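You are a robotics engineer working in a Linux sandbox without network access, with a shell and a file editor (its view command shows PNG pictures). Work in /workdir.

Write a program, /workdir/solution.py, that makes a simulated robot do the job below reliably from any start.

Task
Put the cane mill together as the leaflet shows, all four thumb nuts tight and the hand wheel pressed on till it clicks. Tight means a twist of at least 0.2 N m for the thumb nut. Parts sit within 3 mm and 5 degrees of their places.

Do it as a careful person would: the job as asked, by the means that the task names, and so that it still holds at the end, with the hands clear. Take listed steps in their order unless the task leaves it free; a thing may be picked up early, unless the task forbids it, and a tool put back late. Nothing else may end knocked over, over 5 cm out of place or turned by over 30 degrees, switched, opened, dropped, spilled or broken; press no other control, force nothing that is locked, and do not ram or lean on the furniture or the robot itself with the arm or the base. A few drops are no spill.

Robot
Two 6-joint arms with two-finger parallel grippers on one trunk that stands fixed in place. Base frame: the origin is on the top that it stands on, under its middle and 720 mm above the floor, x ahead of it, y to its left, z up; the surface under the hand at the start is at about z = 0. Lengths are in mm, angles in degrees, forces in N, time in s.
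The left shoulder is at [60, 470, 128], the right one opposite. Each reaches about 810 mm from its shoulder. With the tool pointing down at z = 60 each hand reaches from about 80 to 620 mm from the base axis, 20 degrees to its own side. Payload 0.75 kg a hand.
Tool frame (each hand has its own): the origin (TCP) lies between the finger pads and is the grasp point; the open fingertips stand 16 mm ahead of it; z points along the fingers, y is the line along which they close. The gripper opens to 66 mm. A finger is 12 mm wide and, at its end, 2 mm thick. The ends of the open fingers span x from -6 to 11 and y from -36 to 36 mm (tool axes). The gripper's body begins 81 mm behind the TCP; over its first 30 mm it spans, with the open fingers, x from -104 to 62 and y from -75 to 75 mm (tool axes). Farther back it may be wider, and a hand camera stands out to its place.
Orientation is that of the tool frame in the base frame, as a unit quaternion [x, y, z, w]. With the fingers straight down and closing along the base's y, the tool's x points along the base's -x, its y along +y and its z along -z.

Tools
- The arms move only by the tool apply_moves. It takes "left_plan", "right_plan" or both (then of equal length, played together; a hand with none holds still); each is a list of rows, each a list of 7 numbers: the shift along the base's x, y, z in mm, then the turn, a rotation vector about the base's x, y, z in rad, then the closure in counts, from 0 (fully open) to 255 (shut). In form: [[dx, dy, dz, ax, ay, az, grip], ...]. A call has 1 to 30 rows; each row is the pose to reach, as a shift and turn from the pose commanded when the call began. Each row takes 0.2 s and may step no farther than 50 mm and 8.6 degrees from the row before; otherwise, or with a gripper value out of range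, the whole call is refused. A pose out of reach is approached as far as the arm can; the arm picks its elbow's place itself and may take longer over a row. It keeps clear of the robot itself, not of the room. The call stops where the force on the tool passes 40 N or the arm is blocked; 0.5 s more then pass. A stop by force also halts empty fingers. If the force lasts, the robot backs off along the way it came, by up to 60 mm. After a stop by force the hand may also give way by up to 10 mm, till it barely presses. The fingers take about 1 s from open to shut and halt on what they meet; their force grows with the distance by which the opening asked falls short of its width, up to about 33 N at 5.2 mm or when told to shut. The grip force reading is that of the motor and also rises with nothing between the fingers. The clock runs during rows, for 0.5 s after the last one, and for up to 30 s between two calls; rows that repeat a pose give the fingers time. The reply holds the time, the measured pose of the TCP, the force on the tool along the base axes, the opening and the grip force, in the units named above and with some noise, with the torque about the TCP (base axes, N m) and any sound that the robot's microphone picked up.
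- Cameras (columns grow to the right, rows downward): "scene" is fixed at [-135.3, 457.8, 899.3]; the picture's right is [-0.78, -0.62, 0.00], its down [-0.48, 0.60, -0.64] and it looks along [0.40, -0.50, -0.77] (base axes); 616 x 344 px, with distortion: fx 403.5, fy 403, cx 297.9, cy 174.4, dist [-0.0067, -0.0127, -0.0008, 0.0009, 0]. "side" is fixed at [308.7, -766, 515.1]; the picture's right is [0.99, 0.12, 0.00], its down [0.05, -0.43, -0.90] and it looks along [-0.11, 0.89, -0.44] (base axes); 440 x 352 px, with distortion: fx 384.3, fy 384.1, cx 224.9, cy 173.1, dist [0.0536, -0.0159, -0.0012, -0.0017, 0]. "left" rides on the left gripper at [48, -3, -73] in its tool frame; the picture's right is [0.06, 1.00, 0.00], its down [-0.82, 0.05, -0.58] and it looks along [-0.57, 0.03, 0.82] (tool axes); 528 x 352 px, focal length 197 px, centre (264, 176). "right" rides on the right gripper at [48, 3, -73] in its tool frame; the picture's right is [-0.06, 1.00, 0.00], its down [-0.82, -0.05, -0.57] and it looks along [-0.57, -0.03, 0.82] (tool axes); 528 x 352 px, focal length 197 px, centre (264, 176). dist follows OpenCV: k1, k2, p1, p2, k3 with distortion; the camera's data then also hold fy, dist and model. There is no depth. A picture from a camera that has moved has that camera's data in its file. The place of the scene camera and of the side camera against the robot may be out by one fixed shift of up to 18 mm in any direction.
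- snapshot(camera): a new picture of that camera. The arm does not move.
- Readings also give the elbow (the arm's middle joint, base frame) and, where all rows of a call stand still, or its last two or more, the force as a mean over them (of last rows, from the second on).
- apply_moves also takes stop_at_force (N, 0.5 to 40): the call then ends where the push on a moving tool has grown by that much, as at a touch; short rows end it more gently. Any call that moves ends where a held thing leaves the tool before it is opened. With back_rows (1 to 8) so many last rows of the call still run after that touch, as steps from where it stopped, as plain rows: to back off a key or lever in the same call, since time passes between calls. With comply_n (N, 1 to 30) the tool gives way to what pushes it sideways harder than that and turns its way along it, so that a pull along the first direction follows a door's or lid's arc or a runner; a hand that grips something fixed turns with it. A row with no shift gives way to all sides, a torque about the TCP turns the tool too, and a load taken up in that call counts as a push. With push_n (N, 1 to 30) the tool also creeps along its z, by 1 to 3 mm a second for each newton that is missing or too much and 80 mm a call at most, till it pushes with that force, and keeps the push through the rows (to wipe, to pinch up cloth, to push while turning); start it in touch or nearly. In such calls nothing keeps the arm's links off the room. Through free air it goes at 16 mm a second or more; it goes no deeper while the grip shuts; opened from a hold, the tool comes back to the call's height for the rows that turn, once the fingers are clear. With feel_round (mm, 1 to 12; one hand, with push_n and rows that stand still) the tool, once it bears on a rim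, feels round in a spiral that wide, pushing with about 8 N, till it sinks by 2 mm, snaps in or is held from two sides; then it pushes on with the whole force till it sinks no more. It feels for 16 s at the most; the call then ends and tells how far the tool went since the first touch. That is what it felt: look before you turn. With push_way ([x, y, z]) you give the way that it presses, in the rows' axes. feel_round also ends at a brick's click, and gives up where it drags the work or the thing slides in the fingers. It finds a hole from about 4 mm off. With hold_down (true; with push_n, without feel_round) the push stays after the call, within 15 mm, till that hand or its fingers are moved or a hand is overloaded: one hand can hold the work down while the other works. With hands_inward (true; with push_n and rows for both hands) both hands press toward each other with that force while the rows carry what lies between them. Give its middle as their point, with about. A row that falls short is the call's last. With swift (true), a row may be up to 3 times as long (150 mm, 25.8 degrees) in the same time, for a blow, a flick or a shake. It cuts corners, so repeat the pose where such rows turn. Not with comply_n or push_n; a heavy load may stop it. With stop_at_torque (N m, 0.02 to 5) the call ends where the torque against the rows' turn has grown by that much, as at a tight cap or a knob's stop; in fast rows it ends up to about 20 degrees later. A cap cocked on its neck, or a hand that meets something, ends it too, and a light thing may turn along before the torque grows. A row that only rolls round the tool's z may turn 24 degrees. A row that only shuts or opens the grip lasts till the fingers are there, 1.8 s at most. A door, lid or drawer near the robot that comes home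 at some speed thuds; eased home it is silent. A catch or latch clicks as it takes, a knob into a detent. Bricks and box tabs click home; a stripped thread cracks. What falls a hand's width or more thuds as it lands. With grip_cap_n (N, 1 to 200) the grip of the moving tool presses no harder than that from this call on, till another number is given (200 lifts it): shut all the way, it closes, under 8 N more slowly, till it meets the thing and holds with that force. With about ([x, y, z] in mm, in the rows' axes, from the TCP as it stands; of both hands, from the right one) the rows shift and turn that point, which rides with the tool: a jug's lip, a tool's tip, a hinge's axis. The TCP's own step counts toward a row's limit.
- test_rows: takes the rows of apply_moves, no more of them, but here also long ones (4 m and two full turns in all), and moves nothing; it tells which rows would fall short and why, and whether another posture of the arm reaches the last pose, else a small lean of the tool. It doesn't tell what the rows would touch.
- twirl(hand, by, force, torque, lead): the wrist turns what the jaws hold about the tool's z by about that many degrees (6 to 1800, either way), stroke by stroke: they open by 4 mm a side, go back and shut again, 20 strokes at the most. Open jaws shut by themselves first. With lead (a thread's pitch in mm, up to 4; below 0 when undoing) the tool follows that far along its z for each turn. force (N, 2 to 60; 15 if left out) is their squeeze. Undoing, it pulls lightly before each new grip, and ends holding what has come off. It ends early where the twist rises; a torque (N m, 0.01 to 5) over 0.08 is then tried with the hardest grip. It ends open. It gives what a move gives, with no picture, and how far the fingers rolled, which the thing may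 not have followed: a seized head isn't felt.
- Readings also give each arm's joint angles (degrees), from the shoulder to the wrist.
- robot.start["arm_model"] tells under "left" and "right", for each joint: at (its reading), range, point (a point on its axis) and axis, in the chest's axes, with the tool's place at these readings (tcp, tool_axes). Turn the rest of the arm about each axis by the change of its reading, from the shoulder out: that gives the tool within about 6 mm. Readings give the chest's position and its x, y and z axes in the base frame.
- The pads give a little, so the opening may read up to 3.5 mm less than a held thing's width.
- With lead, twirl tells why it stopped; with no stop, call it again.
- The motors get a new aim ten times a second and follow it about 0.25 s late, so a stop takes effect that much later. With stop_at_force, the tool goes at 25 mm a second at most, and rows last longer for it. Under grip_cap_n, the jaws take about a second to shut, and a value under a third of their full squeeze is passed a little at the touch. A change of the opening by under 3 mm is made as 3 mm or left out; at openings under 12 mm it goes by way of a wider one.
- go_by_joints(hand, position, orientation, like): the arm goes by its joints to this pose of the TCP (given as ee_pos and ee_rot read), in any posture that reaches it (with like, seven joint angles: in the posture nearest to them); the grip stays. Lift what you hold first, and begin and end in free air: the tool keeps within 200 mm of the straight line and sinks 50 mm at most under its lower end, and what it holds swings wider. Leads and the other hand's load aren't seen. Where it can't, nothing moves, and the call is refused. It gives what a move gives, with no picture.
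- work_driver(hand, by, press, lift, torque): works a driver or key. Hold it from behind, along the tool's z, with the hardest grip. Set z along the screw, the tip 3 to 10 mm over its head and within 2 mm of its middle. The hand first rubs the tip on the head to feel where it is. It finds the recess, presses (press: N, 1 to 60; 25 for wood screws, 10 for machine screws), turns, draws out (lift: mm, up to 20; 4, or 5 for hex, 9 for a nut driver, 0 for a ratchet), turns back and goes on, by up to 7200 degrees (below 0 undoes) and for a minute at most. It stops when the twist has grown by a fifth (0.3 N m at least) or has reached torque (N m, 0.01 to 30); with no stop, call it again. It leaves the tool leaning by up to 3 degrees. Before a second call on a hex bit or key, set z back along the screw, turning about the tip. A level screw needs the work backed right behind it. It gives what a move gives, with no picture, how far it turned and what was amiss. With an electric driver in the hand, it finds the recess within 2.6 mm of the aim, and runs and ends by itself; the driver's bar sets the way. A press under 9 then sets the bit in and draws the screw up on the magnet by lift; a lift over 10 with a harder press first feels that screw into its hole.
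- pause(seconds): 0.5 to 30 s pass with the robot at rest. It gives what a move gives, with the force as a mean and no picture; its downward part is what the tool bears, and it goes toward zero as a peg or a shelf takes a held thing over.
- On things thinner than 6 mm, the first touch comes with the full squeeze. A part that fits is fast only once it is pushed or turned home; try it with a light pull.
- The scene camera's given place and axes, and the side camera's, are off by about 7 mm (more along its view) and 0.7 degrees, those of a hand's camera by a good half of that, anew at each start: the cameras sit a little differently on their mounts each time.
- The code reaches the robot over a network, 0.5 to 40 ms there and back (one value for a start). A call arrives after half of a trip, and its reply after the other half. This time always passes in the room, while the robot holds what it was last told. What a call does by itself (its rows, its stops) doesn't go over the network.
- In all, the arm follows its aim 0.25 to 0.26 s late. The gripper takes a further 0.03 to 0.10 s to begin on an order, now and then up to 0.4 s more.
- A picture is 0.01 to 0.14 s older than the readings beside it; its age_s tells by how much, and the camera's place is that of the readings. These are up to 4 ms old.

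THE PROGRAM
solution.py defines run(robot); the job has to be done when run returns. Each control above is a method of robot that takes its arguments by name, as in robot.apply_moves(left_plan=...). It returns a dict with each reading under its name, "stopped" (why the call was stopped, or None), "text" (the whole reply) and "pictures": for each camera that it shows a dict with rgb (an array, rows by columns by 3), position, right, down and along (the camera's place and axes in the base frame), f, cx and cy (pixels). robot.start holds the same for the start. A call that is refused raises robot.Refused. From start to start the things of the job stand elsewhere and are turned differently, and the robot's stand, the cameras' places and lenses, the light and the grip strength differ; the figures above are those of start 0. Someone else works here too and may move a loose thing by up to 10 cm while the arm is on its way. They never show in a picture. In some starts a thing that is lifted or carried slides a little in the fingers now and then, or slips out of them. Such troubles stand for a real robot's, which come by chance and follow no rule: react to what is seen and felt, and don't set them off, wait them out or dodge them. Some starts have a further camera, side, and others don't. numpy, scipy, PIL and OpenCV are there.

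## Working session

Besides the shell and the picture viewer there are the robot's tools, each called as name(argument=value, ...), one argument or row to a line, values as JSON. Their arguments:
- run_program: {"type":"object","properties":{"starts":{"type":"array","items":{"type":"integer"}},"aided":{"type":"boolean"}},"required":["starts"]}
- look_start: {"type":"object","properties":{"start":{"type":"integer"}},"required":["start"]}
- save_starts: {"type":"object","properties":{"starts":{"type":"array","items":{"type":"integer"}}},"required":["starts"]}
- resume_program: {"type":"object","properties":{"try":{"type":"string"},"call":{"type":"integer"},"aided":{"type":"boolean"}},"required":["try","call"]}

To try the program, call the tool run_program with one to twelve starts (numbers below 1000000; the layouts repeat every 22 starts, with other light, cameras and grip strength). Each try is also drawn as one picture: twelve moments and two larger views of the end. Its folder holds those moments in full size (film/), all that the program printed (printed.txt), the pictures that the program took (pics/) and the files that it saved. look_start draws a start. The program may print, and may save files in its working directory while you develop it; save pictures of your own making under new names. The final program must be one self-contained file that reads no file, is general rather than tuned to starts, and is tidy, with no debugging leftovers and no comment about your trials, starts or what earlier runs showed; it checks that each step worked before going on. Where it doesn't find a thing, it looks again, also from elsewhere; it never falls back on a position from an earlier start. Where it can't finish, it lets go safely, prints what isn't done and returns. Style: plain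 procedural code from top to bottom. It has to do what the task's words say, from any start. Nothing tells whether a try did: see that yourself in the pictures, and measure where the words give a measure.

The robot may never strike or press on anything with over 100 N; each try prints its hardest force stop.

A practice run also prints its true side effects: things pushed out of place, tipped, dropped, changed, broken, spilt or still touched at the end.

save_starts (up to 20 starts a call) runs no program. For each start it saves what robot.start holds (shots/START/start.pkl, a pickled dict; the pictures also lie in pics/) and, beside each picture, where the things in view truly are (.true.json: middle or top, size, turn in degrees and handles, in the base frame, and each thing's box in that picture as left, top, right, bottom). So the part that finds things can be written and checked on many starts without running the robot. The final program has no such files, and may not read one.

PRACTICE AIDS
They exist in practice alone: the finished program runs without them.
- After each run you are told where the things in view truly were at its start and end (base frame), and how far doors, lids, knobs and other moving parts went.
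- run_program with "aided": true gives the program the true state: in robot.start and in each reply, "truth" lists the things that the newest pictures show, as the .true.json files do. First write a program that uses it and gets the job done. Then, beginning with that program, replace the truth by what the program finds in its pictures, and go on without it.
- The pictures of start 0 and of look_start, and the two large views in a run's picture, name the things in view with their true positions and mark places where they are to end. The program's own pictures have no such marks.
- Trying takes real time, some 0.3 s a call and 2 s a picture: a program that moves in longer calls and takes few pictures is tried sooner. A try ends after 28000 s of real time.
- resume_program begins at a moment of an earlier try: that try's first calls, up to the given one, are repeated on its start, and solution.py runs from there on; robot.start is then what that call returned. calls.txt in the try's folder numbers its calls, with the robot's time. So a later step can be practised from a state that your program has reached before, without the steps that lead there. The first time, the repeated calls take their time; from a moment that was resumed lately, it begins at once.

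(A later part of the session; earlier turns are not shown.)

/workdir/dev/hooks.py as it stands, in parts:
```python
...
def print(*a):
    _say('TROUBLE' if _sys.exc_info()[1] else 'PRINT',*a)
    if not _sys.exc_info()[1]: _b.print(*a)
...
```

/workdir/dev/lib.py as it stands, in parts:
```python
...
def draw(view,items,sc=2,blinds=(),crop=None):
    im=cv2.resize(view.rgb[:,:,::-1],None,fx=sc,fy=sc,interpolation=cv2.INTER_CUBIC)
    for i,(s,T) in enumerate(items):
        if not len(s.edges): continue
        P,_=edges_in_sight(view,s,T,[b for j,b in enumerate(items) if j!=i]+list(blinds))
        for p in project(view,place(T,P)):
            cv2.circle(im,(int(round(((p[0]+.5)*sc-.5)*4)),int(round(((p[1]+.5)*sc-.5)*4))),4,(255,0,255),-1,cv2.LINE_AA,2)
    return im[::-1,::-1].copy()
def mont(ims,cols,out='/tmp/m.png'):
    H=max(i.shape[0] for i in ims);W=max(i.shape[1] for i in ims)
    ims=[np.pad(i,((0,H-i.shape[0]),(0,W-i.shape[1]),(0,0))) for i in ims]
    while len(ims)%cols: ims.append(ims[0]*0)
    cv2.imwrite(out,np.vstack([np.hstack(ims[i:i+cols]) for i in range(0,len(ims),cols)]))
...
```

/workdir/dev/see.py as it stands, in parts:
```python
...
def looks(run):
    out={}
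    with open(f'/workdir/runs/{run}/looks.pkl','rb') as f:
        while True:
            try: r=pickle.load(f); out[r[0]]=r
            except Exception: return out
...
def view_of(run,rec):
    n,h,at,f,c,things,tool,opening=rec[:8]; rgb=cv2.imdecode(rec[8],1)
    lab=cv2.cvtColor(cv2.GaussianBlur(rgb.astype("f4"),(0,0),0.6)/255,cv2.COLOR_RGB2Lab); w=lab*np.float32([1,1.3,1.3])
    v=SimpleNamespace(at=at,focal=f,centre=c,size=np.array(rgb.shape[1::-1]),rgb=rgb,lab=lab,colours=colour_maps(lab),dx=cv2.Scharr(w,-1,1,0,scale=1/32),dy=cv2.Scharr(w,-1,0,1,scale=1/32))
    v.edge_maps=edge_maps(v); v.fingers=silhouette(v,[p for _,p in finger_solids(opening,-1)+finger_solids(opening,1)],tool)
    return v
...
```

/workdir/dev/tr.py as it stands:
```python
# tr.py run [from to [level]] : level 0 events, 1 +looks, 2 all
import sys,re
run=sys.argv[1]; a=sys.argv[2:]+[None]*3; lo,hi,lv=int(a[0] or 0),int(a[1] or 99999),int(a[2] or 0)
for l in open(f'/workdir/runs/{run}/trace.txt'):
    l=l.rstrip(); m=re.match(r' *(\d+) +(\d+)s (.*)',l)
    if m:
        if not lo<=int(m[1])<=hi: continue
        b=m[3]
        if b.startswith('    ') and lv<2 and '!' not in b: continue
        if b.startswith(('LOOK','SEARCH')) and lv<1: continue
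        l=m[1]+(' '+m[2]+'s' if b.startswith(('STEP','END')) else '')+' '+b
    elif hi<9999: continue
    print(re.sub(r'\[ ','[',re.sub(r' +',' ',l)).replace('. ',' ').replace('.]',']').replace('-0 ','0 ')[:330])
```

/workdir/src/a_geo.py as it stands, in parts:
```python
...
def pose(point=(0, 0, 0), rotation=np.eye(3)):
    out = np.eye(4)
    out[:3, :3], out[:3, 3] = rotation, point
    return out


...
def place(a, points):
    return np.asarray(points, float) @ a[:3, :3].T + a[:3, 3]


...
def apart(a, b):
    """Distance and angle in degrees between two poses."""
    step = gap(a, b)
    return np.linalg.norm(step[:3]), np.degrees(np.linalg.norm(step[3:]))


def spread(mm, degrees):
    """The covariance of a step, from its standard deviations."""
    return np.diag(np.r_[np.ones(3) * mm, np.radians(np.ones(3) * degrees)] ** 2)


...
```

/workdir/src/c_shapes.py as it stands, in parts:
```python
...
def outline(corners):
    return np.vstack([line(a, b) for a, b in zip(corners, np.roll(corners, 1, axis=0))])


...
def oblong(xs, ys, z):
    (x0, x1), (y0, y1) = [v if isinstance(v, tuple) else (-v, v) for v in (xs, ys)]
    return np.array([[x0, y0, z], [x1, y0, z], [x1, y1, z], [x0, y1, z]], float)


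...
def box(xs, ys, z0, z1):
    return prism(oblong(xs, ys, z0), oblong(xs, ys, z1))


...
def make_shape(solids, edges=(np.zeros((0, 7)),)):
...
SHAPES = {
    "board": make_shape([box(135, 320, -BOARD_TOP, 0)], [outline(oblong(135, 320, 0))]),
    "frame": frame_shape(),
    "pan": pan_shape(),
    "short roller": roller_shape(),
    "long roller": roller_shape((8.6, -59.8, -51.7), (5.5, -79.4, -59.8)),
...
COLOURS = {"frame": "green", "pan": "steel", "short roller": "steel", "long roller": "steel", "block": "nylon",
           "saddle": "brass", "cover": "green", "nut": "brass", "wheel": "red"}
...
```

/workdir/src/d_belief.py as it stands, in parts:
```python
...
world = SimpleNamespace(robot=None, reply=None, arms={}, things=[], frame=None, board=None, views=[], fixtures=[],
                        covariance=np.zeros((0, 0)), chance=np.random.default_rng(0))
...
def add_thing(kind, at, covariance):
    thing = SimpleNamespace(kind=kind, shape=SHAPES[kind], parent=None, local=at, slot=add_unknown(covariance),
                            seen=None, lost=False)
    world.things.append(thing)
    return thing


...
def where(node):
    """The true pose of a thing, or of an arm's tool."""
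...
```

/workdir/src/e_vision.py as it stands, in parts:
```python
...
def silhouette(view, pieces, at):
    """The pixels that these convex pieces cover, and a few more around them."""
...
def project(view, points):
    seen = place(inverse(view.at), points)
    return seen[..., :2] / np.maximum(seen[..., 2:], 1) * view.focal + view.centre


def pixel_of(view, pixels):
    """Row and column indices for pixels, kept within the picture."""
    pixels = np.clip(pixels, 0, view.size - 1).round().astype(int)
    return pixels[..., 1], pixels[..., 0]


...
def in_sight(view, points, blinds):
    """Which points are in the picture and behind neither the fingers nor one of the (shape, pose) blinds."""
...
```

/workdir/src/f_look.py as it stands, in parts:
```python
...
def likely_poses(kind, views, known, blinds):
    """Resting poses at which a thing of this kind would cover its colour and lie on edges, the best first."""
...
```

look_start(
  start=10,
)

```text
clock: 0.0
left_ee_pos: [301.4, 291.2, 317.4]
left_ee_rot: [0.0, 1.0, 0.006, -0.007]
left_wrist_force: [0.1, -0.1, 0.4]
left_moment: [-0.02, 0.02, -0.01]
left_gripper_width: 66.1
left_finger_force: 0.0
left_joint angles: [36.5, -8.2, 0.0, 82.0, 0.0, 107.3, 36.4]
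left_elbow: [73.0, 459.8, 433.0]
right_ee_pos: [286.3, -10.6, 234.9]
right_ee_rot: [-0.006, 1.0, -0.01, -0.006]
right_wrist_force: [-1.2, -1.4, -2.0]
right_moment: [0.05, -0.01, -0.01]
right_gripper_width: 66.1
right_finger_force: 0.1
right_joint angles: [63.7, 40.7, 0.0, 26.2, 0.1, 114.5, 63.0]
right_elbow: [167.0, -254.0, 317.1]
chest position: [0.1, -0.0, 127.9]
chest axes: [[1.0, 0.0, 0.0], [0.0, 1.0, 0.0], [0.0, 0.0, 1.0]]
pictures: runs/035_start10/pics/000_scene.png, runs/035_start10/pics/000_right.png, runs/035_start10/pics/000_left.png, runs/035_start10/pics/000_side.png
```

```bash
cd /workdir/dev; python3 see.py 034_start10 9,11,13,15,17,19 2 1.3
```

```text
(no output)
```

View /tmp/m.png

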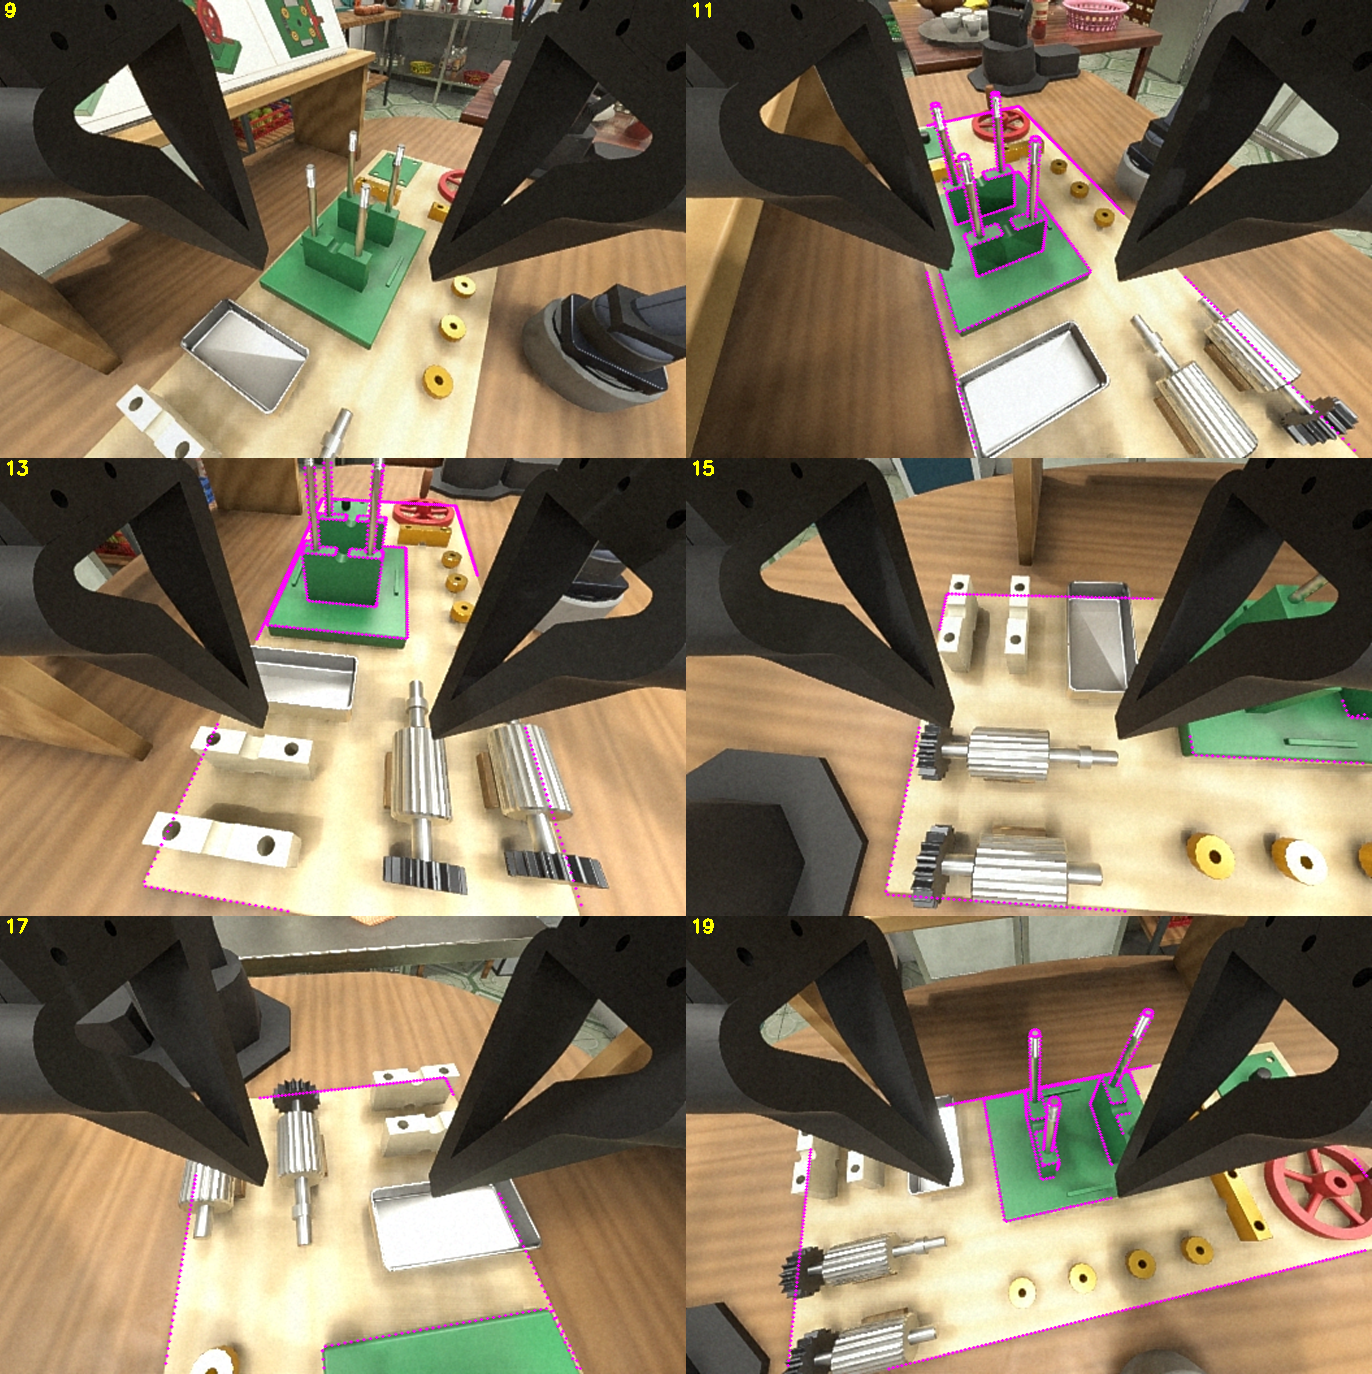

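View /workdir/runs/035_start10/pics/000_scene.png

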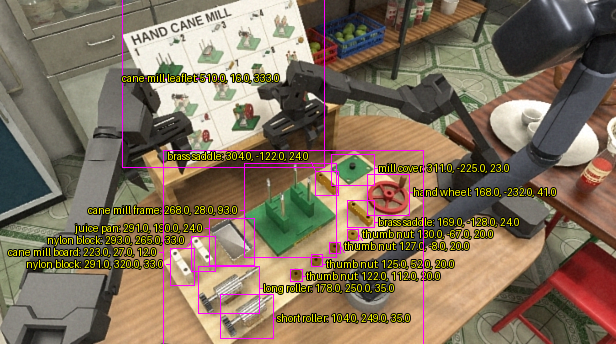

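```bash
cd /workdir/dev; cat lib.py | head -60; cat > /tmp/t10.py <<'E'
import sys; sys.argv=['x']; sys.path.insert(0,'/workdir/dev')
from see import *
run='034_start10'; L=looks(run)
ns=[n for n in L if n<=33]
views=[view_of(run,L[n]) for n in ns]
rec=L[37]
for k,T,_ in rec[5]:
    t=add_thing(k,T,spread(1,1))
    if k=='frame': world.frame=t
    if k=='board': world.board=t
known=world.things
print([(t.kind,where(t)[:3,3].round()) for t in known if t.kind in('block','pan')])
maps=[v.colours['nylon'].copy() for v in views]
ims=[]
for v,m in list(zip(views,maps))[:6]:
    for t in known:
        if COLOURS.get(t.kind) in('steel','nylon'): m[silhouette(v,t.shape.pieces,where(t))]*=0.3
    ims.append(cv2.cvtColor((m.astype('f4')*255).astype('u1'),cv2.COLOR_GRAY2BGR)//2+v.rgb[:,:,::-1]//3)
mont(ims,2)
blinds=[(t.shape,where(t)) for t in known if t.kind!='board']
for at in likely_poses('block',views,known,blinds): print(at[:3,3],at[:3,0])
E
python3 /tmp/t10.py
```

```text
import glob,os,sys,pickle,json,time
os.environ.setdefault('OPENBLAS_NUM_THREADS','1')
for _f in sorted(glob.glob('/workdir/src/?_*.py')): exec(compile(open(_f).read(),_f,'exec'))
np.set_printoptions(precision=2,suppress=True,linewidth=170)
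def rlog(run):
    out=[]
    with open(f'/workdir/{run}/log.pkl','rb') as f:
        while True:
            try: out.append(pickle.load(f))
            except Exception: return out
def reset():
    world.arms={};world.things=[];world.frame=None;world.covariance=np.zeros((0,0))
def draw(view,items,sc=2,blinds=(),crop=None):
    im=cv2.resize(view.rgb[:,:,::-1],None,fx=sc,fy=sc,interpolation=cv2.INTER_CUBIC)
    for i,(s,T) in enumerate(items):
        if not len(s.edges): continue
        P,_=edges_in_sight(view,s,T,[b for j,b in enumerate(items) if j!=i]+list(blinds))
        for p in project(view,place(T,P)):
            cv2.circle(im,(int(round(((p[0]+.5)*sc-.5)*4)),int(round(((p[1]+.5)*sc-.5)*4))),4,(255,0,255),-1,cv2.LINE_AA,2)
    return im[::-1,::-1].copy()
def mont(ims,cols,out='/tmp/m.png'):
    H=max(i.shape[0] for i in ims);W=max(i.shape[1] for i in ims)
    ims=[np.pad(i,((0,H-i.shape[0]),(0,W-i.shape[1]),(0,0))) for i in ims]
    while len(ims)%cols: ims.append(ims[0]*0)
    cv2.imwrite(out,np.vstack([np.hstack(ims[i:i+cols]) for i in range(0,len(ims),cols)]))
LIE=spin(X,-90)
LAY=[('frame',shift(45,0,0)),('board',shift(0,0,0)),('wheel',shift(-65,-255,0)),('cover',shift(78,-255,0)),('pan',shift(76,160,0)),('block',shift(80,290,0)),('block',shift(80,235,0)),('saddle',shift(75,-152,0)),('saddle',shift(-60,-152,0)),
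     ('long roller',shift(-35.5,234.5,23.5)@LIE),('short roller',shift(-109.5,222,23.5)@LIE)]+[('nut',shift(-97,y,0)) for y in(90,30,-30,-90)]
def board_truth(s):
    for f in glob.glob(f'/workdir/shots/{s%22}/pics/*.true.json'):
        for t in json.load(open(f))['things']:
            if t['name']=='cane mill board': return shift(*t['centre'][:2],12)@spin(Z,t['yaw']+90)
[('pan', array([297., 190.,  12.])), ('block', array([294., 321.,  12.]))]
[237. 312.  12.] [0.98 0.21 0.  ]
[ 249. -129.   12.] [0.99 0.1  0.  ]
[ 228. -123.   12.] [0.98 0.21 0.  ]
[237. 324.  12.] [ 0.98 -0.21  0.  ]
[ 228. -183.   12.] [ 0.21 -0.98  0.  ]
[150. 150.  12.] [0.81 0.59 0.  ]
```

View /tmp/m.png

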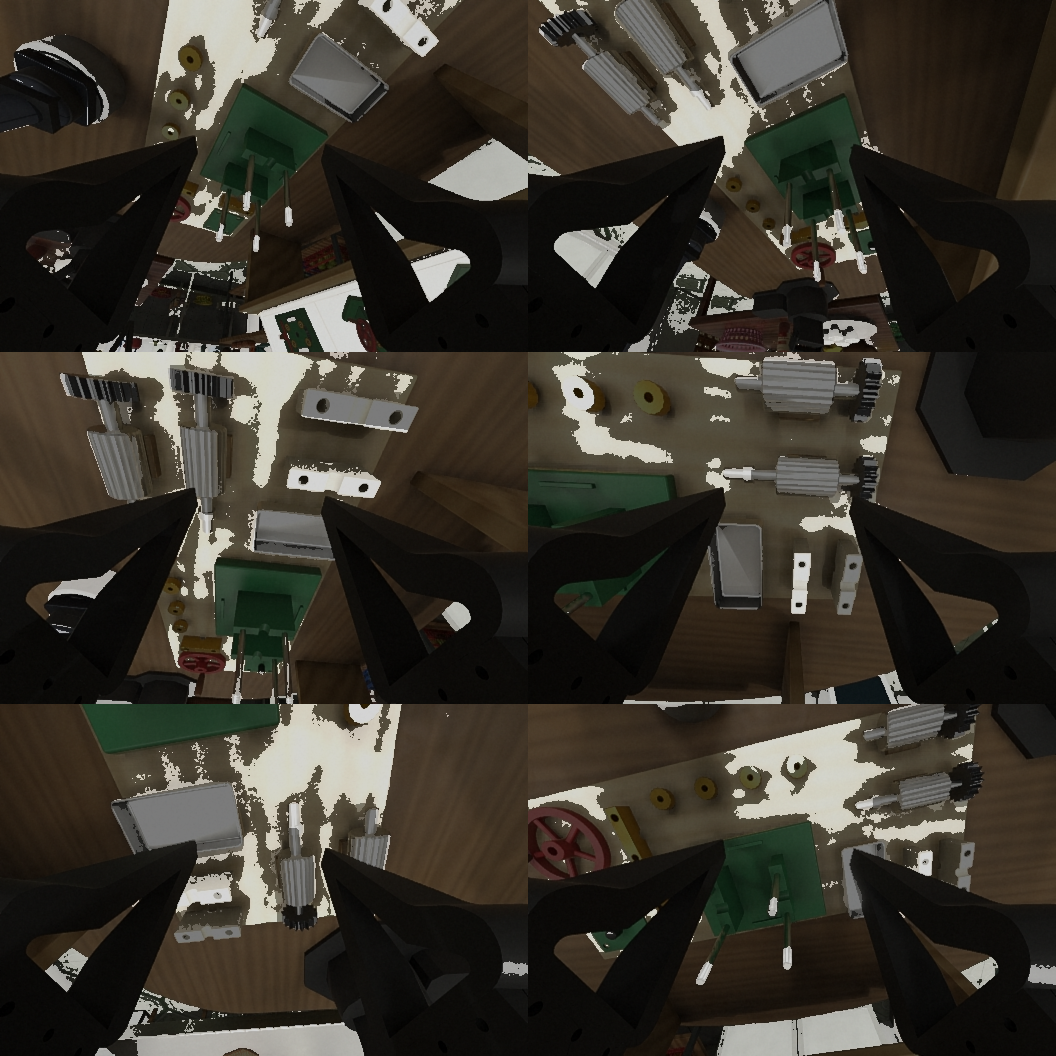

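```bash
cd /workdir/dev; ls ../runs | tr '\n' ' '; cat > /tmp/t11.py <<'E'
import sys; sys.argv=['x']; sys.path.insert(0,'/workdir/dev')
from see import *
for run in ['034_start%d'%s for s in (1,3,4,5,6,7,9,10)]:
    L=looks(run); ns=sorted(L)[:12]; rec=L[sorted(L)[12]]
    things=rec[5]
    out={}
    for n in ns:
        v=view_of(run,L[n]); lab=v.lab; light=lab[...,0]; red,yellow=lab[...,1]/(light+16),lab[...,2]/(light+16)
        wood=yellow[(yellow>0.15)&(yellow<0.45)&(red>-0.05)&(red<0.2)&(light>40)]; med=np.median(wood)
        bl=[(SHAPES[k],T) for k,T,_ in things if k!='board']
        def add(name,P,blinds):
            P=P[in_sight(v,P,blinds)]
            if len(P): i=pixel_of(v,project(v,P)); out.setdefault(name,[]).append(np.c_[yellow[i]/med,light[i],red[i],np.full(len(P),med)])
        for k,T,_ in things:
            if k=='block':
                add('top',place(T,[[x,y,42.4] for x in(-37,-18,-14,14,18,37) for y in(-4,0,4)]),bl)
                add('side',place(T,[[x,y,z] for x in(-30,-15,15,30) for y in(-8.3,8.3) for z in(10,20,30)]),bl)
            if k=='board': add('board',place(T,[[x,y,0] for x in range(-120,121,20) for y in range(-300,301,20)]),bl)
            if k=='pan': add('pan',place(T,[[x,y,2] for x in range(-40,41,20) for y in (-15,0,15)]),bl)
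    print(run,' '.join(f"{k} y{np.percentile(np.vstack(a)[:,0],[10,50,90])} L{np.median(np.vstack(a)[:,1]):.0f}" for k,a in out.items()),'med %.2f'%np.median(np.vstack(out['board'])[:,3]))
E
python3 /tmp/t11.py
```

```text
002_start1 003_start0 004_start0 005_start0 006_start0 007_start0 008_start0 008_start1 009_start0 010_start0 011_start0 011_start1 011_start2 011_start3 011_start4 011_start5 012_start0 012_start1 013_start0 014_start0 015_start1 016_start1 017_start0 018_start0 019_start0 020_start0 021_start0 022_start0 023_start0 024_start0 025_start0 026_start0 027_start0 028_start1 028_start2 028_start3 028_start4 028_start5 028_start6 029_start0 030_start0 031_start0 032_start1 032_start2 032_start3 032_start4 032_start5 032_start6 033_start1 033_start10 033_start3 033_start4 033_start5 033_start6 033_start7 033_start9 034_start1 034_start10 034_start3 034_start4 034_start5 034_start6 034_start7 034_start9 035_start10 034_start1 board y[0.7  0.86 1.08] L70 pan y[-0.28 -0.1   0.05] L76 top y[0.06 0.21 1.09] L91 side y[0.24 0.72 1.13] L55 med 0.22
034_start3 board y[0.73 0.88 1.04] L74 pan y[-0.03  0.    0.27] L74 top y[0.11 0.27 0.51] L91 side y[0.29 0.78 0.92] L54 med 0.27
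034_start4 board y[0.78 0.91 1.05] L74 pan y[0.   0.14 0.32] L83 top y[0.03 0.37 0.6 ] L96 side y[0.49 0.8  0.94] L61 med 0.32
034_start5 board y[0.76 0.89 1.04] L74 pan y[-0.    0.12  0.29] L91 top y[0.   0.2  0.61] L92 side y[0.01 0.79 0.97] L62 med 0.30
034_start6 board y[0.76 0.88 1.07] L69 pan y[-0.14 -0.07  0.14] L74 top y[0.16 0.29 0.79] L86 side y[0.32 0.72 0.94] L53 med 0.24
034_start7 board y[0.75 0.88 1.08] L74 pan y[-0.    0.05  0.18] L75 top y[0.17 0.35 1.07] L91 side y[0.33 0.72 1.08] L60 med 0.28
034_start9 board y[0.73 0.89 1.05] L74 pan y[-0.07 -0.02  0.2 ] L81 top y[-0.02  0.25  0.59] L91 side y[0.14 0.8  0.96] L59 med 0.30
034_start10 board y[0.59 0.82 1.04] L84 pan y[-0.01  0.09  0.36] L90 top y[0.   0.19 0.46] L98 side y[0.36 0.78 0.92] L69 med 0.32
```

```bash
cd /workdir; python3 dev/tr.py 034_start9 44 122 2 | cut -c1-190 | sed 's/stop_at=16//'
```

```text
44 l 5 [1.4 -3 56.8] F [0 1 -4] w 2.0 pa[31 160.7 47.7] t[0.1 -0.2] y0.4
45 LOOK l bo+79 nu+80 pa+78* lo+59 pa[32.8 161.3 47.7] t[-0.3 -0.4] y0.5
45 PICK_UP 16.3s None pan left cost 4.4 grip 0.1 z[0.3 -4.9 -57.1] goal [263.4 -14.4 32.1] slip [-0.4 0.6 -1.6 -0.1 0.1 -0.3]
46 l 21 [-23.1 -166.3 122.8] F [0 -2 3] w 2.0 pa[3.2 -7.7 182 ] t[-0.4 0.7] y0.3
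47 LOOK l fr+75 bo+81 sa+84 nu+78 nu+84 nu+81 pa+78* pa[2.5 -7.1 182.7] t[-0.3 0.7] y0.3
48 l 2 [-2.9 8 -10.5] F [4 -15 3] w 2.0 pa[-0.4 -1.8 157.3] t[0.4 -1.4] y0.0
49 l 2 [4.8 4 12.8] F [2 -6 -2] w 2.0 pa[-0.9 0.6 167.6] t[0.2 -0.5] y-0.1
50 l 1 [0.8 -0.4 2.7] F [3 -8 0] w 2.0 pa[0.1 -0.8 172.8] t[-0.1 0.5] y0.0
51 LOOK l fr+77 bo+82 nu+82 nu+83 nu+80 pa+78* pa[0.5 -1.4 171.7] t[-0.1 0.6] y-0.1
52 l 3 [-4.5 0.5 -28.1] F [4 -13 2] w 2.0  pa[0.2 1.8 145.5] t[-0.1 0.5] y0.2
53 l 3 [-1.3 -0.1 -41.7] F [1 -3 2] w 2.0  pa[0.1 3.3 115.6] t[-0.2 0 ] y0.1
54 l 3 [-0.1 1.6 -33.7] F [1 -2 2] w 2.0  pa[-2.7 4.5 82 ] t[0.4 -0.6] y-0.0
55 LOOK l fr+71 bo+84 nu+81 nu+82 nu+81 pa+76* pa[-2.1 5.1 82.3] t[0.2 -1 ] y-0.1
56 l 1 [5.7 -4.8 0.1] F [-2 3 0] w 2.0 pa[0.4 1.8 80.4] t[-0.1 -0.3] y-0.1
57 l 1 [-2.9 -1.9 2 ] F [-3 10 -2] w 2.0 pa[0.7 1.9 79.2] t[0 -0.5] y0.0
58 l 1 [-2.2 -3.5 17.3] F [1 0 -6] w 2.0 pa[1.2 -0.2 82.7] t[-0.1 0 ] y0.0
59 l 3 [-3.2 6.3 -51.4] F [1 -2 2] w 2.0  pa[-2.4 1.7 51 ] t[0.3 -0.2] y0.1
60 l 3 [5.3 2.9 -28.3] F [0 -2 4] w 2.0  pa[-2.8 1 25.9] t[0.2 0.4] y-0.2
61 l 1 [3.1 -2.2 -3.9] F [-4 9 8] w 2.1  pa[-1.7 0.3 25.7] t[0.1 0.2] y-0.2
62 l 1 [1.7 -0.3 -3.1] F [-4 9 11] w 2.0 push_n=5 pa[-1.5 0 25.7] t[0.1 0.2] y-0.2
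63 l 1 [1.4 0.6 -1.1] F [-3 4 4] w 2.1 push_n=5 pa[0.7 0.6 20.7] t[-0.2 -0.6] y0.0
64 LOOK l fr+74 bo+79 nu+77 nu+75 pa+81* pa[0 -0.8 23.6] t[0.2 -1.1] y-0.5
64 TROUBLE juice pan: the pan doesn't go down
65 go_by l 1 [0 0 0] F [0 1 7] w 2.0 pa[0.1 -0.7 23.6] t[0.2 -1.3] y-0.5
66 l 1 [0.8 -3.4 18 ] F [0 1 -4] w 2.0 pa[-0.1 0.3 24.4] t[0.3 -1.5] y-0.5
67 l 2 [-1.6 -1.2 17.2] F [2 -4 -3] w 2.0 pa[-2.2 0 35.3] t[0.5 -2.4] y-0.7
68 l 3 [6 -0.6 36.1] F [2 0 -4] w 2.0 pa[-0.4 -0.9 69.7] t[0.2 -1.3] y-0.4
69 l 3 [0.6 0.3 35.5] F [-1 0 -4] w 2.0 pa[0.7 -3.1 105.2] t[0.1 -1.2] y-0.4
70 l 4 [0.2 -0.8 44.8] F [0 0 -4] w 2.0 pa[1.9 -5.3 149.7] t[-0.2 -0.5] y-0.7
71 l 3 [-2.6 -2.3 20.6] F [-3 13 -7] w 2.0 pa[1.8 -5.8 183.3] t[-0.1 -0.6] y-0.7
72 l 2 [-2.8 7 1.4] F [4 -13 3] w 2.0 pa[0.8 -2.6 177 ] t[0 0] y0.0
73 LOOK l fr+76 bo+83 nu+79 nu+84 nu+80 pa+79* pa[0.1 -2.2 175.2] t[-0.1 1.1] y0.3
74 l 1 [2.3 1.7 -20.2] F [-1 2 0] w 2.0 pa[-1.3 2.7 167 ] t[0.2 -0.5] y0.4
75 l 1 [2.4 -2.1 4.1] F [-4 11 -5] w 2.0 pa[-0.4 1.3 166.1] t[0.2 -1.1] y-0.2
76 l 1 [-0.9 3 8.6] F [4 -15 4] w 2.0 pa[0.1 -0.2 165.8] t[0 -0.7] y-0.2
77 l 1 [-0.1 0.2 4.9] F [2 -9 0] w 2.0 pa[0.1 -0.4 170.1] t[0 0.1] y-0.2
78 LOOK l fr+74 bo+82 nu+77 nu+83 nu+81 pa+79* pa[0.4 -0.4 169.7] t[0 0.3] y-0.1
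79 l 3 [-4.6 -0.2 -30.9] F [4 -12 2] w 2.0  pa[0.1 2.2 140.1] t[0 0.2] y0.4
80 l 3 [-0.9 0.8 -45.1] F [1 -6 2] w 2.0  pa[-1.3 4.7 104.5] t[0.2 -0.3] y0.2
81 l 2 [0.1 0 -22.9] F [1 0 3] w 2.0  pa[-1.7 5.5 87.4] t[0.2 -0.5] y0.2
82 l 1 [3.3 -4.6 -4.1] F [-3 6 0] w 2.0  pa[-0.9 2.8 79 ] t[0.2 -0.5] y0.1
83 LOOK l fr+72 bo+84 nu+78 nu+81 nu+79 pa+77* pa[-0.1 3.2 78.9] t[0 -0.8] y-0.0
84 l 1 [-1.1 -4.3 9.9] F [-1 4 -3] w 2.0 pa[-0.1 -0.1 79.3] t[0 -0.3] y-0.1
85 l 1 [1.3 1.4 9.2] F [0 0 -4] w 2.0 pa[-0.6 -0.5 81.5] t[0.3 -0.2] y-0.1
86 l 3 [-3.2 5.1 -50.1] F [1 -4 3] w 2.0  pa[-0.4 1.2 53.7] t[-0.2 0.2] y-0.0
87 l 3 [4 2.8 -30.8] F [0 -6 4] w 2.0  pa[-0.6 0.7 24.7] t[-0.2 0.3] y-0.3
88 l 1 [1.2 -2.6 -2.3] F [-2 6 4] w 2.0  pa[-0.5 0.9 21.1] t[-0.1 -0.1] y-0.3
89 LOOK l fr+70 bo+79 nu+76 nu+68 pa+69* pa[-0.2 1.3 20.3] t[0.1 -1.5] y-0.7
90 l 1 [-2.3 0.6 3.5] F [0 -5 0] w 14.0 pa[0.8 3.4 17.4] t[0.3 -2 ] y-0.4
91 l 1 [1 -2.4 16.4] F [0 -2 -6] w 14.0 [205.5 -14.9 58.7]
92 l 2 [-0.1 -0.3 14.7] F [0 1 -3] w 14.0 [205.9 -15.5 73 ]
93 l 3 [3.7 1.4 27.6] F [1 0 -4] w 14.0 [207.5 -16 101.4]
94 l 3 [-4.3 -1.3 35.8] F [0 0 -3] w 14.0 [207.8 -17.2 136 ]
95 l 4 [-0.9 -1.4 44.4] F [0 2 -4] w 14.0 [209.2 -21.4 182.7]
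96 l 3 [-1.4 -0.2 18.5] F [-3 12 -5] w 14.0 [207.5 -20.4 213.1]
97 LOOK l fr+71 bo+81 nu+83 nu+84 nu+82 pa+83
97 LET_GO 6.9s pan True [0.2 -0.4 18.7] t[-0.2 -0.4] y0.1 frame [263.1 -13.5 12.4]
97 296s STEP fit short roller
98 l 1 [2.4 -0.2 2.8] F [-2 9 -4] w 58.2 [206.5 -21.8 215 ]
99 l 17 [-107.6 227.2 -126.5] F [2 -5 0] w 58.2 [97.5 199.7 98.7]
100 LOOK l fr+75 bo+81 nu+73 nu+84 nu+83 sh+61 lo+65
101 l 3 [-5 -1.7 -33.2] F [0 -1 2] w 58.2 [95.2 198.2 70 ]
102 l 1 [3.6 -5 -1.4] F [-3 5 0] w 58.2 [94.3 198 63.9]
103 l 1 [3.3 -6.2 8.7] F [-2 2 -4] w 58.2 [97.2 191.7 69.4]
104 LOOK l fr+77 bo+83 nu+72 nu+85 nu+83 sh+65 lo+68
105 l 2 [-2.4 3.9 -21.1] F [0 -2 3] w 58.2 [98.2 191.5 55.6]
106 l 1 [-2 1.4 -9.2] F [-1 -2 3] w 58.2 [97.5 193.2 45.4]
107 l 1 [0.8 -1.8 2.1] F [2 0 3] w 42.1 [100.2 193.3 44.8]
107 TROUBLE short roller: the fingers missed the short roller
108 go_by l 1 [0 0 0] F [1 0 8] w 42.0 [100.2 193.3 44.8]
109 l 1 [0 0 -0] F [0 0 2] w 54.0 [100.2 193.8 43.6]
110 l 1 [1.3 -2.5 10.3] F [1 0 -4] w 54.0 [98.7 197.6 47.1]
111 l 2 [0.3 -3.2 14.4] F [2 1 -4] w 54.0 [100.9 194.3 61.3]
112 l 3 [-0.7 -0.4 27.4] F [0 0 -4] w 54.0 [97.9 193.5 87.2]
113 l 1 [-0.5 1.8 -3.3] F [1 -1 -1] w 58.0 [98.8 193.2 87.6]
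114 l 2 [-1.7 -2.6 12.8] F [1 1 -5] w 58.0 [97 192.9 97.4]
115 LOOK l fr+71 bo+81 nu+79 nu+84 nu+84 sh+64 lo+64
116 l 3 [-1.5 5 -35.8] F [1 0 2] w 58.0 [97.3 192.8 70.9]
117 LOOK l fr+71 bo+82 nu+74 nu+84 nu+81 sh+64 lo+63
118 l 2 [-1.2 -0.1 -17.5] F [1 -1 3] w 58.0 [97.4 193 53.5]
119 l 1 [1.8 0.2 -7.6] F [-1 -1 4] w 58.0 [96.4 192.5 45.3]
120 l 1 [-0.5 -2 2.3] F [2 0 2] w 42.5 [100.2 193.2 43.9]
120 TROUBLE short roller: the fingers missed the short roller
121 go_by l 1 [0 0 0] F [0 0 8] w 42.5 [100.2 193.2 44 ]
122 l 1 [0 0 0] F [0 -1 2] w 54.5 [100.1 193.6 42.9]
```

```bash
cd /workdir; python3 dev/tr.py 034_start9 140 200 0 | cut -c1-190; python3 dev/tr.py 034_start9 160 176 2 | cut -c1-150; cd dev; python3 see.py 034_start9 100,104,156,169 2 1.4
```

```text
146 TROUBLE short roller: the fingers missed the short roller
159 TROUBLE short roller: the fingers missed the short roller
175 PICK_UP 7.2s None short roller left cost 7.6 grip 0.5 z[9.7 -9.2 -55.7] goal [262.6 -13.9 87.4] slip [-0.3 0 -1.3 -0.1 -0.2 0.1]
198 LET_GO 4.0s short roller True [0.2 -1 75.2] ax[0.2 57.3 0.5] frame [263.1 -13.2 12.7]
198 382s STEP fit right block
198 PLAN_STOPOVER 5.6s left cost 6.6 grip 0.1 z[0.6 -7.9 -56.7] goal [217.4 142.9 11.9]
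160 go_by l 1 [0 0 0] F [0 0 6] w 42.2 [100.3 192.7 45.3]
161 l 1 [0 0 0] F [1 -1 2] w 54.2 [100.6 193.2 44 ]
162 l 1 [1.2 -2.4 10.2] F [0 1 -4] w 54.2 [98.7 197 47.5]
163 l 2 [2.7 -2.6 14.5] F [-1 0 -4] w 54.2 [100.7 194 60.6]
164 l 3 [0.7 -0.3 28.1] F [-1 0 -4] w 54.2 [101.3 192.6 87.7]
165 l 1 [-1.1 1.1 -2.8] F [0 -2 -2] w 58.2 [101.5 191.7 89.1]
166 l 4 [-6 0.4 10.1] F [4 -4 1] w 58.2 [96.8 192 98.8]
167 LOOK l fr+63 bo+81 nu+74 nu+84 nu+84 sh+68 lo+68
168 l 3 [-1.2 2.3 -32.3] F [1 -1 3] w 58.2 [97 193.8 70.1]
169 LOOK l fr+66 bo+79 nu+70 nu+83 nu+78 sh+59 lo+64
170 l 2 [-0.8 -0.9 -16.2] F [0 0 3] w 58.2 [96 193.7 54 ]
171 l 1 [1.3 0.7 -9 ] F [0 0 4] w 58.2 [95.7 193.4 44.5]
172 l 1 [1.4 -2 4.8] F [0 -4 -2] w 58.2 [96.4 192.9 45.4]
173 l 1 [-1 -0.5 -1.4] F [0 -2 1] w 37.4 [96.4 192.9 45.4]
174 l 5 [3.6 -2.2 53.7] F [-1 0 -9] w 37.4 sh[-152.7 226.4 68.5] ax[0.5 57.3 1.8]
175 LOOK l bo+76 nu+73 nu+73 nu+82 sh+63* lo+69 sh[-153 226.7 68 ] ax[0.6 57.3 1.4]
175 PICK_UP 7.2s None short roller left cost 7.6 grip 0.5 z[9.7 -9.2 -55.7] goal [262.6 -13.9 87.4] slip [-0.3 0 -1.3 -0.1 -0.2 0.1]
176 l 19 [165.8 -219.2 132.5] F [-3 8 -8] w 37.4 sh[2.6 -8.4 194.2] ax[-0.2 57.3 0.4]
```

View /tmp/m.png

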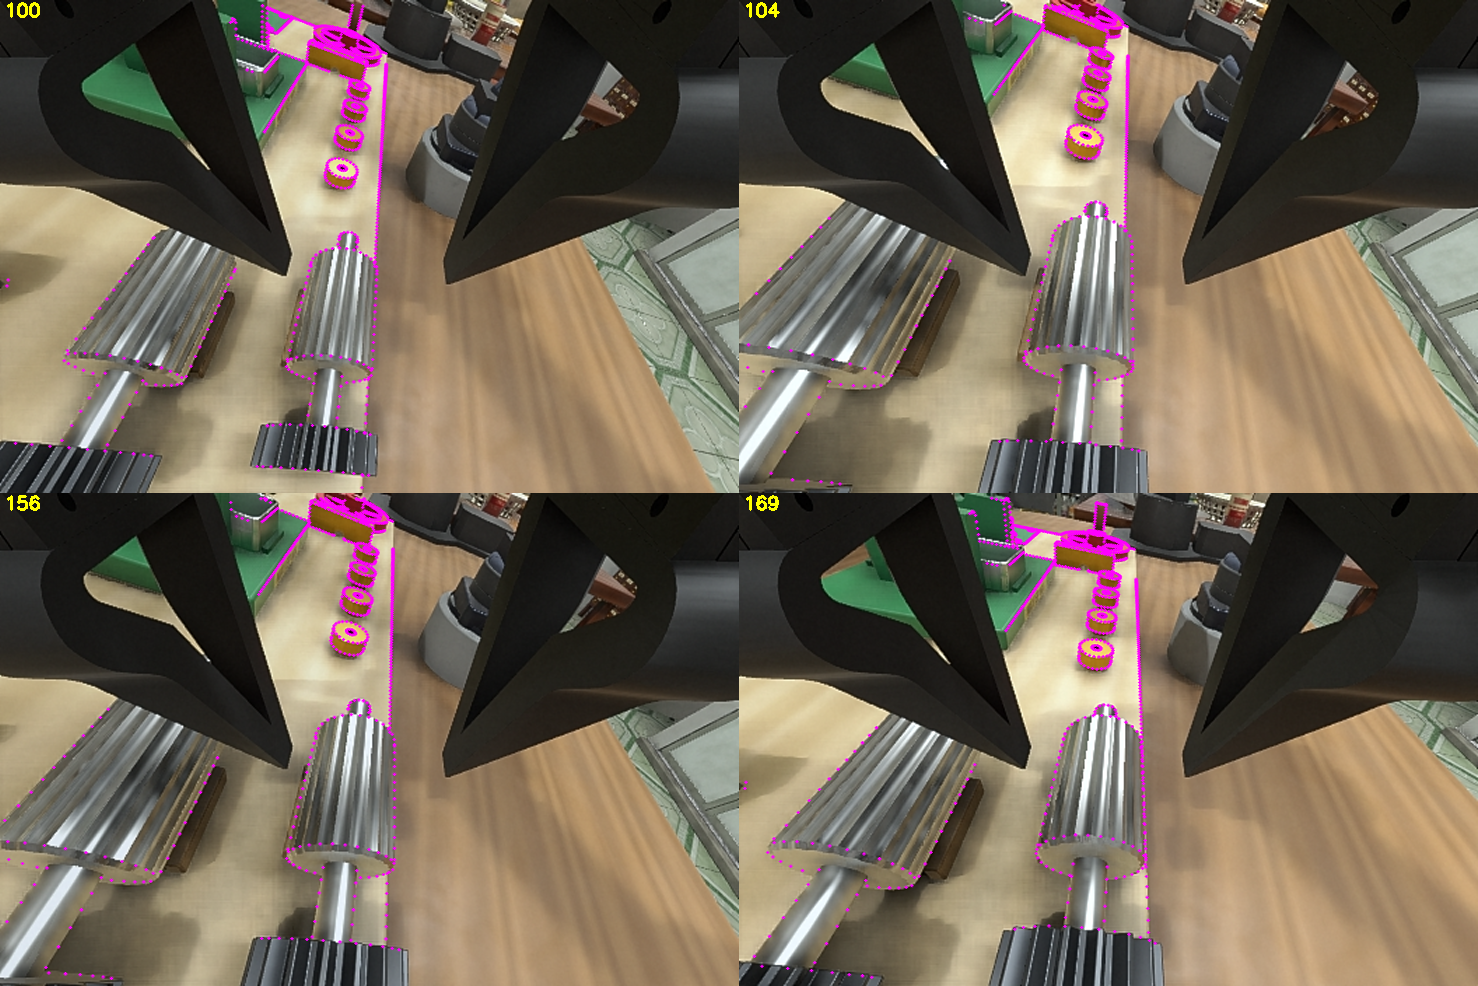

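```bash
cd /workdir/dev; cat > /tmp/t12.py <<'E'
import sys; sys.argv=['x']; sys.path.insert(0,'/workdir/dev')
from see import *
run='034_start9'; L=looks(run)
T0=[T for k,T,_ in L[169][5] if k=='short roller'][0]; B=[T for k,T,_ in L[169][5] if k=='board'][0]
C=pose([*T0[:2,3],12],B[:3,:3])
sh=make_shape([box(23,22,0,1)],[outline(oblong(23,22,0)),outline(oblong(23,22,12))])
cands=[]
for n in L:
    if 176<n<420 and L[n][1]=='left':
        v=view_of(run,L[n]); P=place(C,oblong(23,22,0))
        if in_sight(v,P,[(SHAPES[k],T) for k,T,_ in L[n][5] if k!='board']).all(): cands.append((apart(v.at,C)[0],n))
print(sorted(cands)[:8]); ims=[]
for d,n in sorted(cands)[:3]:
    v=view_of(run,L[n]); c=project(v,C[:3,3]); 
    for it in ([],[(sh,C)]):
        im=draw(v,it,5)[::-1,::-1]; x,y=(c*5).astype(int); im=np.pad(im,((250,250),(250,250),(0,0)))[y:y+500,x:x+500][::-1,::-1].copy(); ims.append(im)
mont(ims[0::2]+ims[1::2],3)
E
python3 /tmp/t12.py
```

```text
[(np.float64(403.5752155864495), 274)]
```

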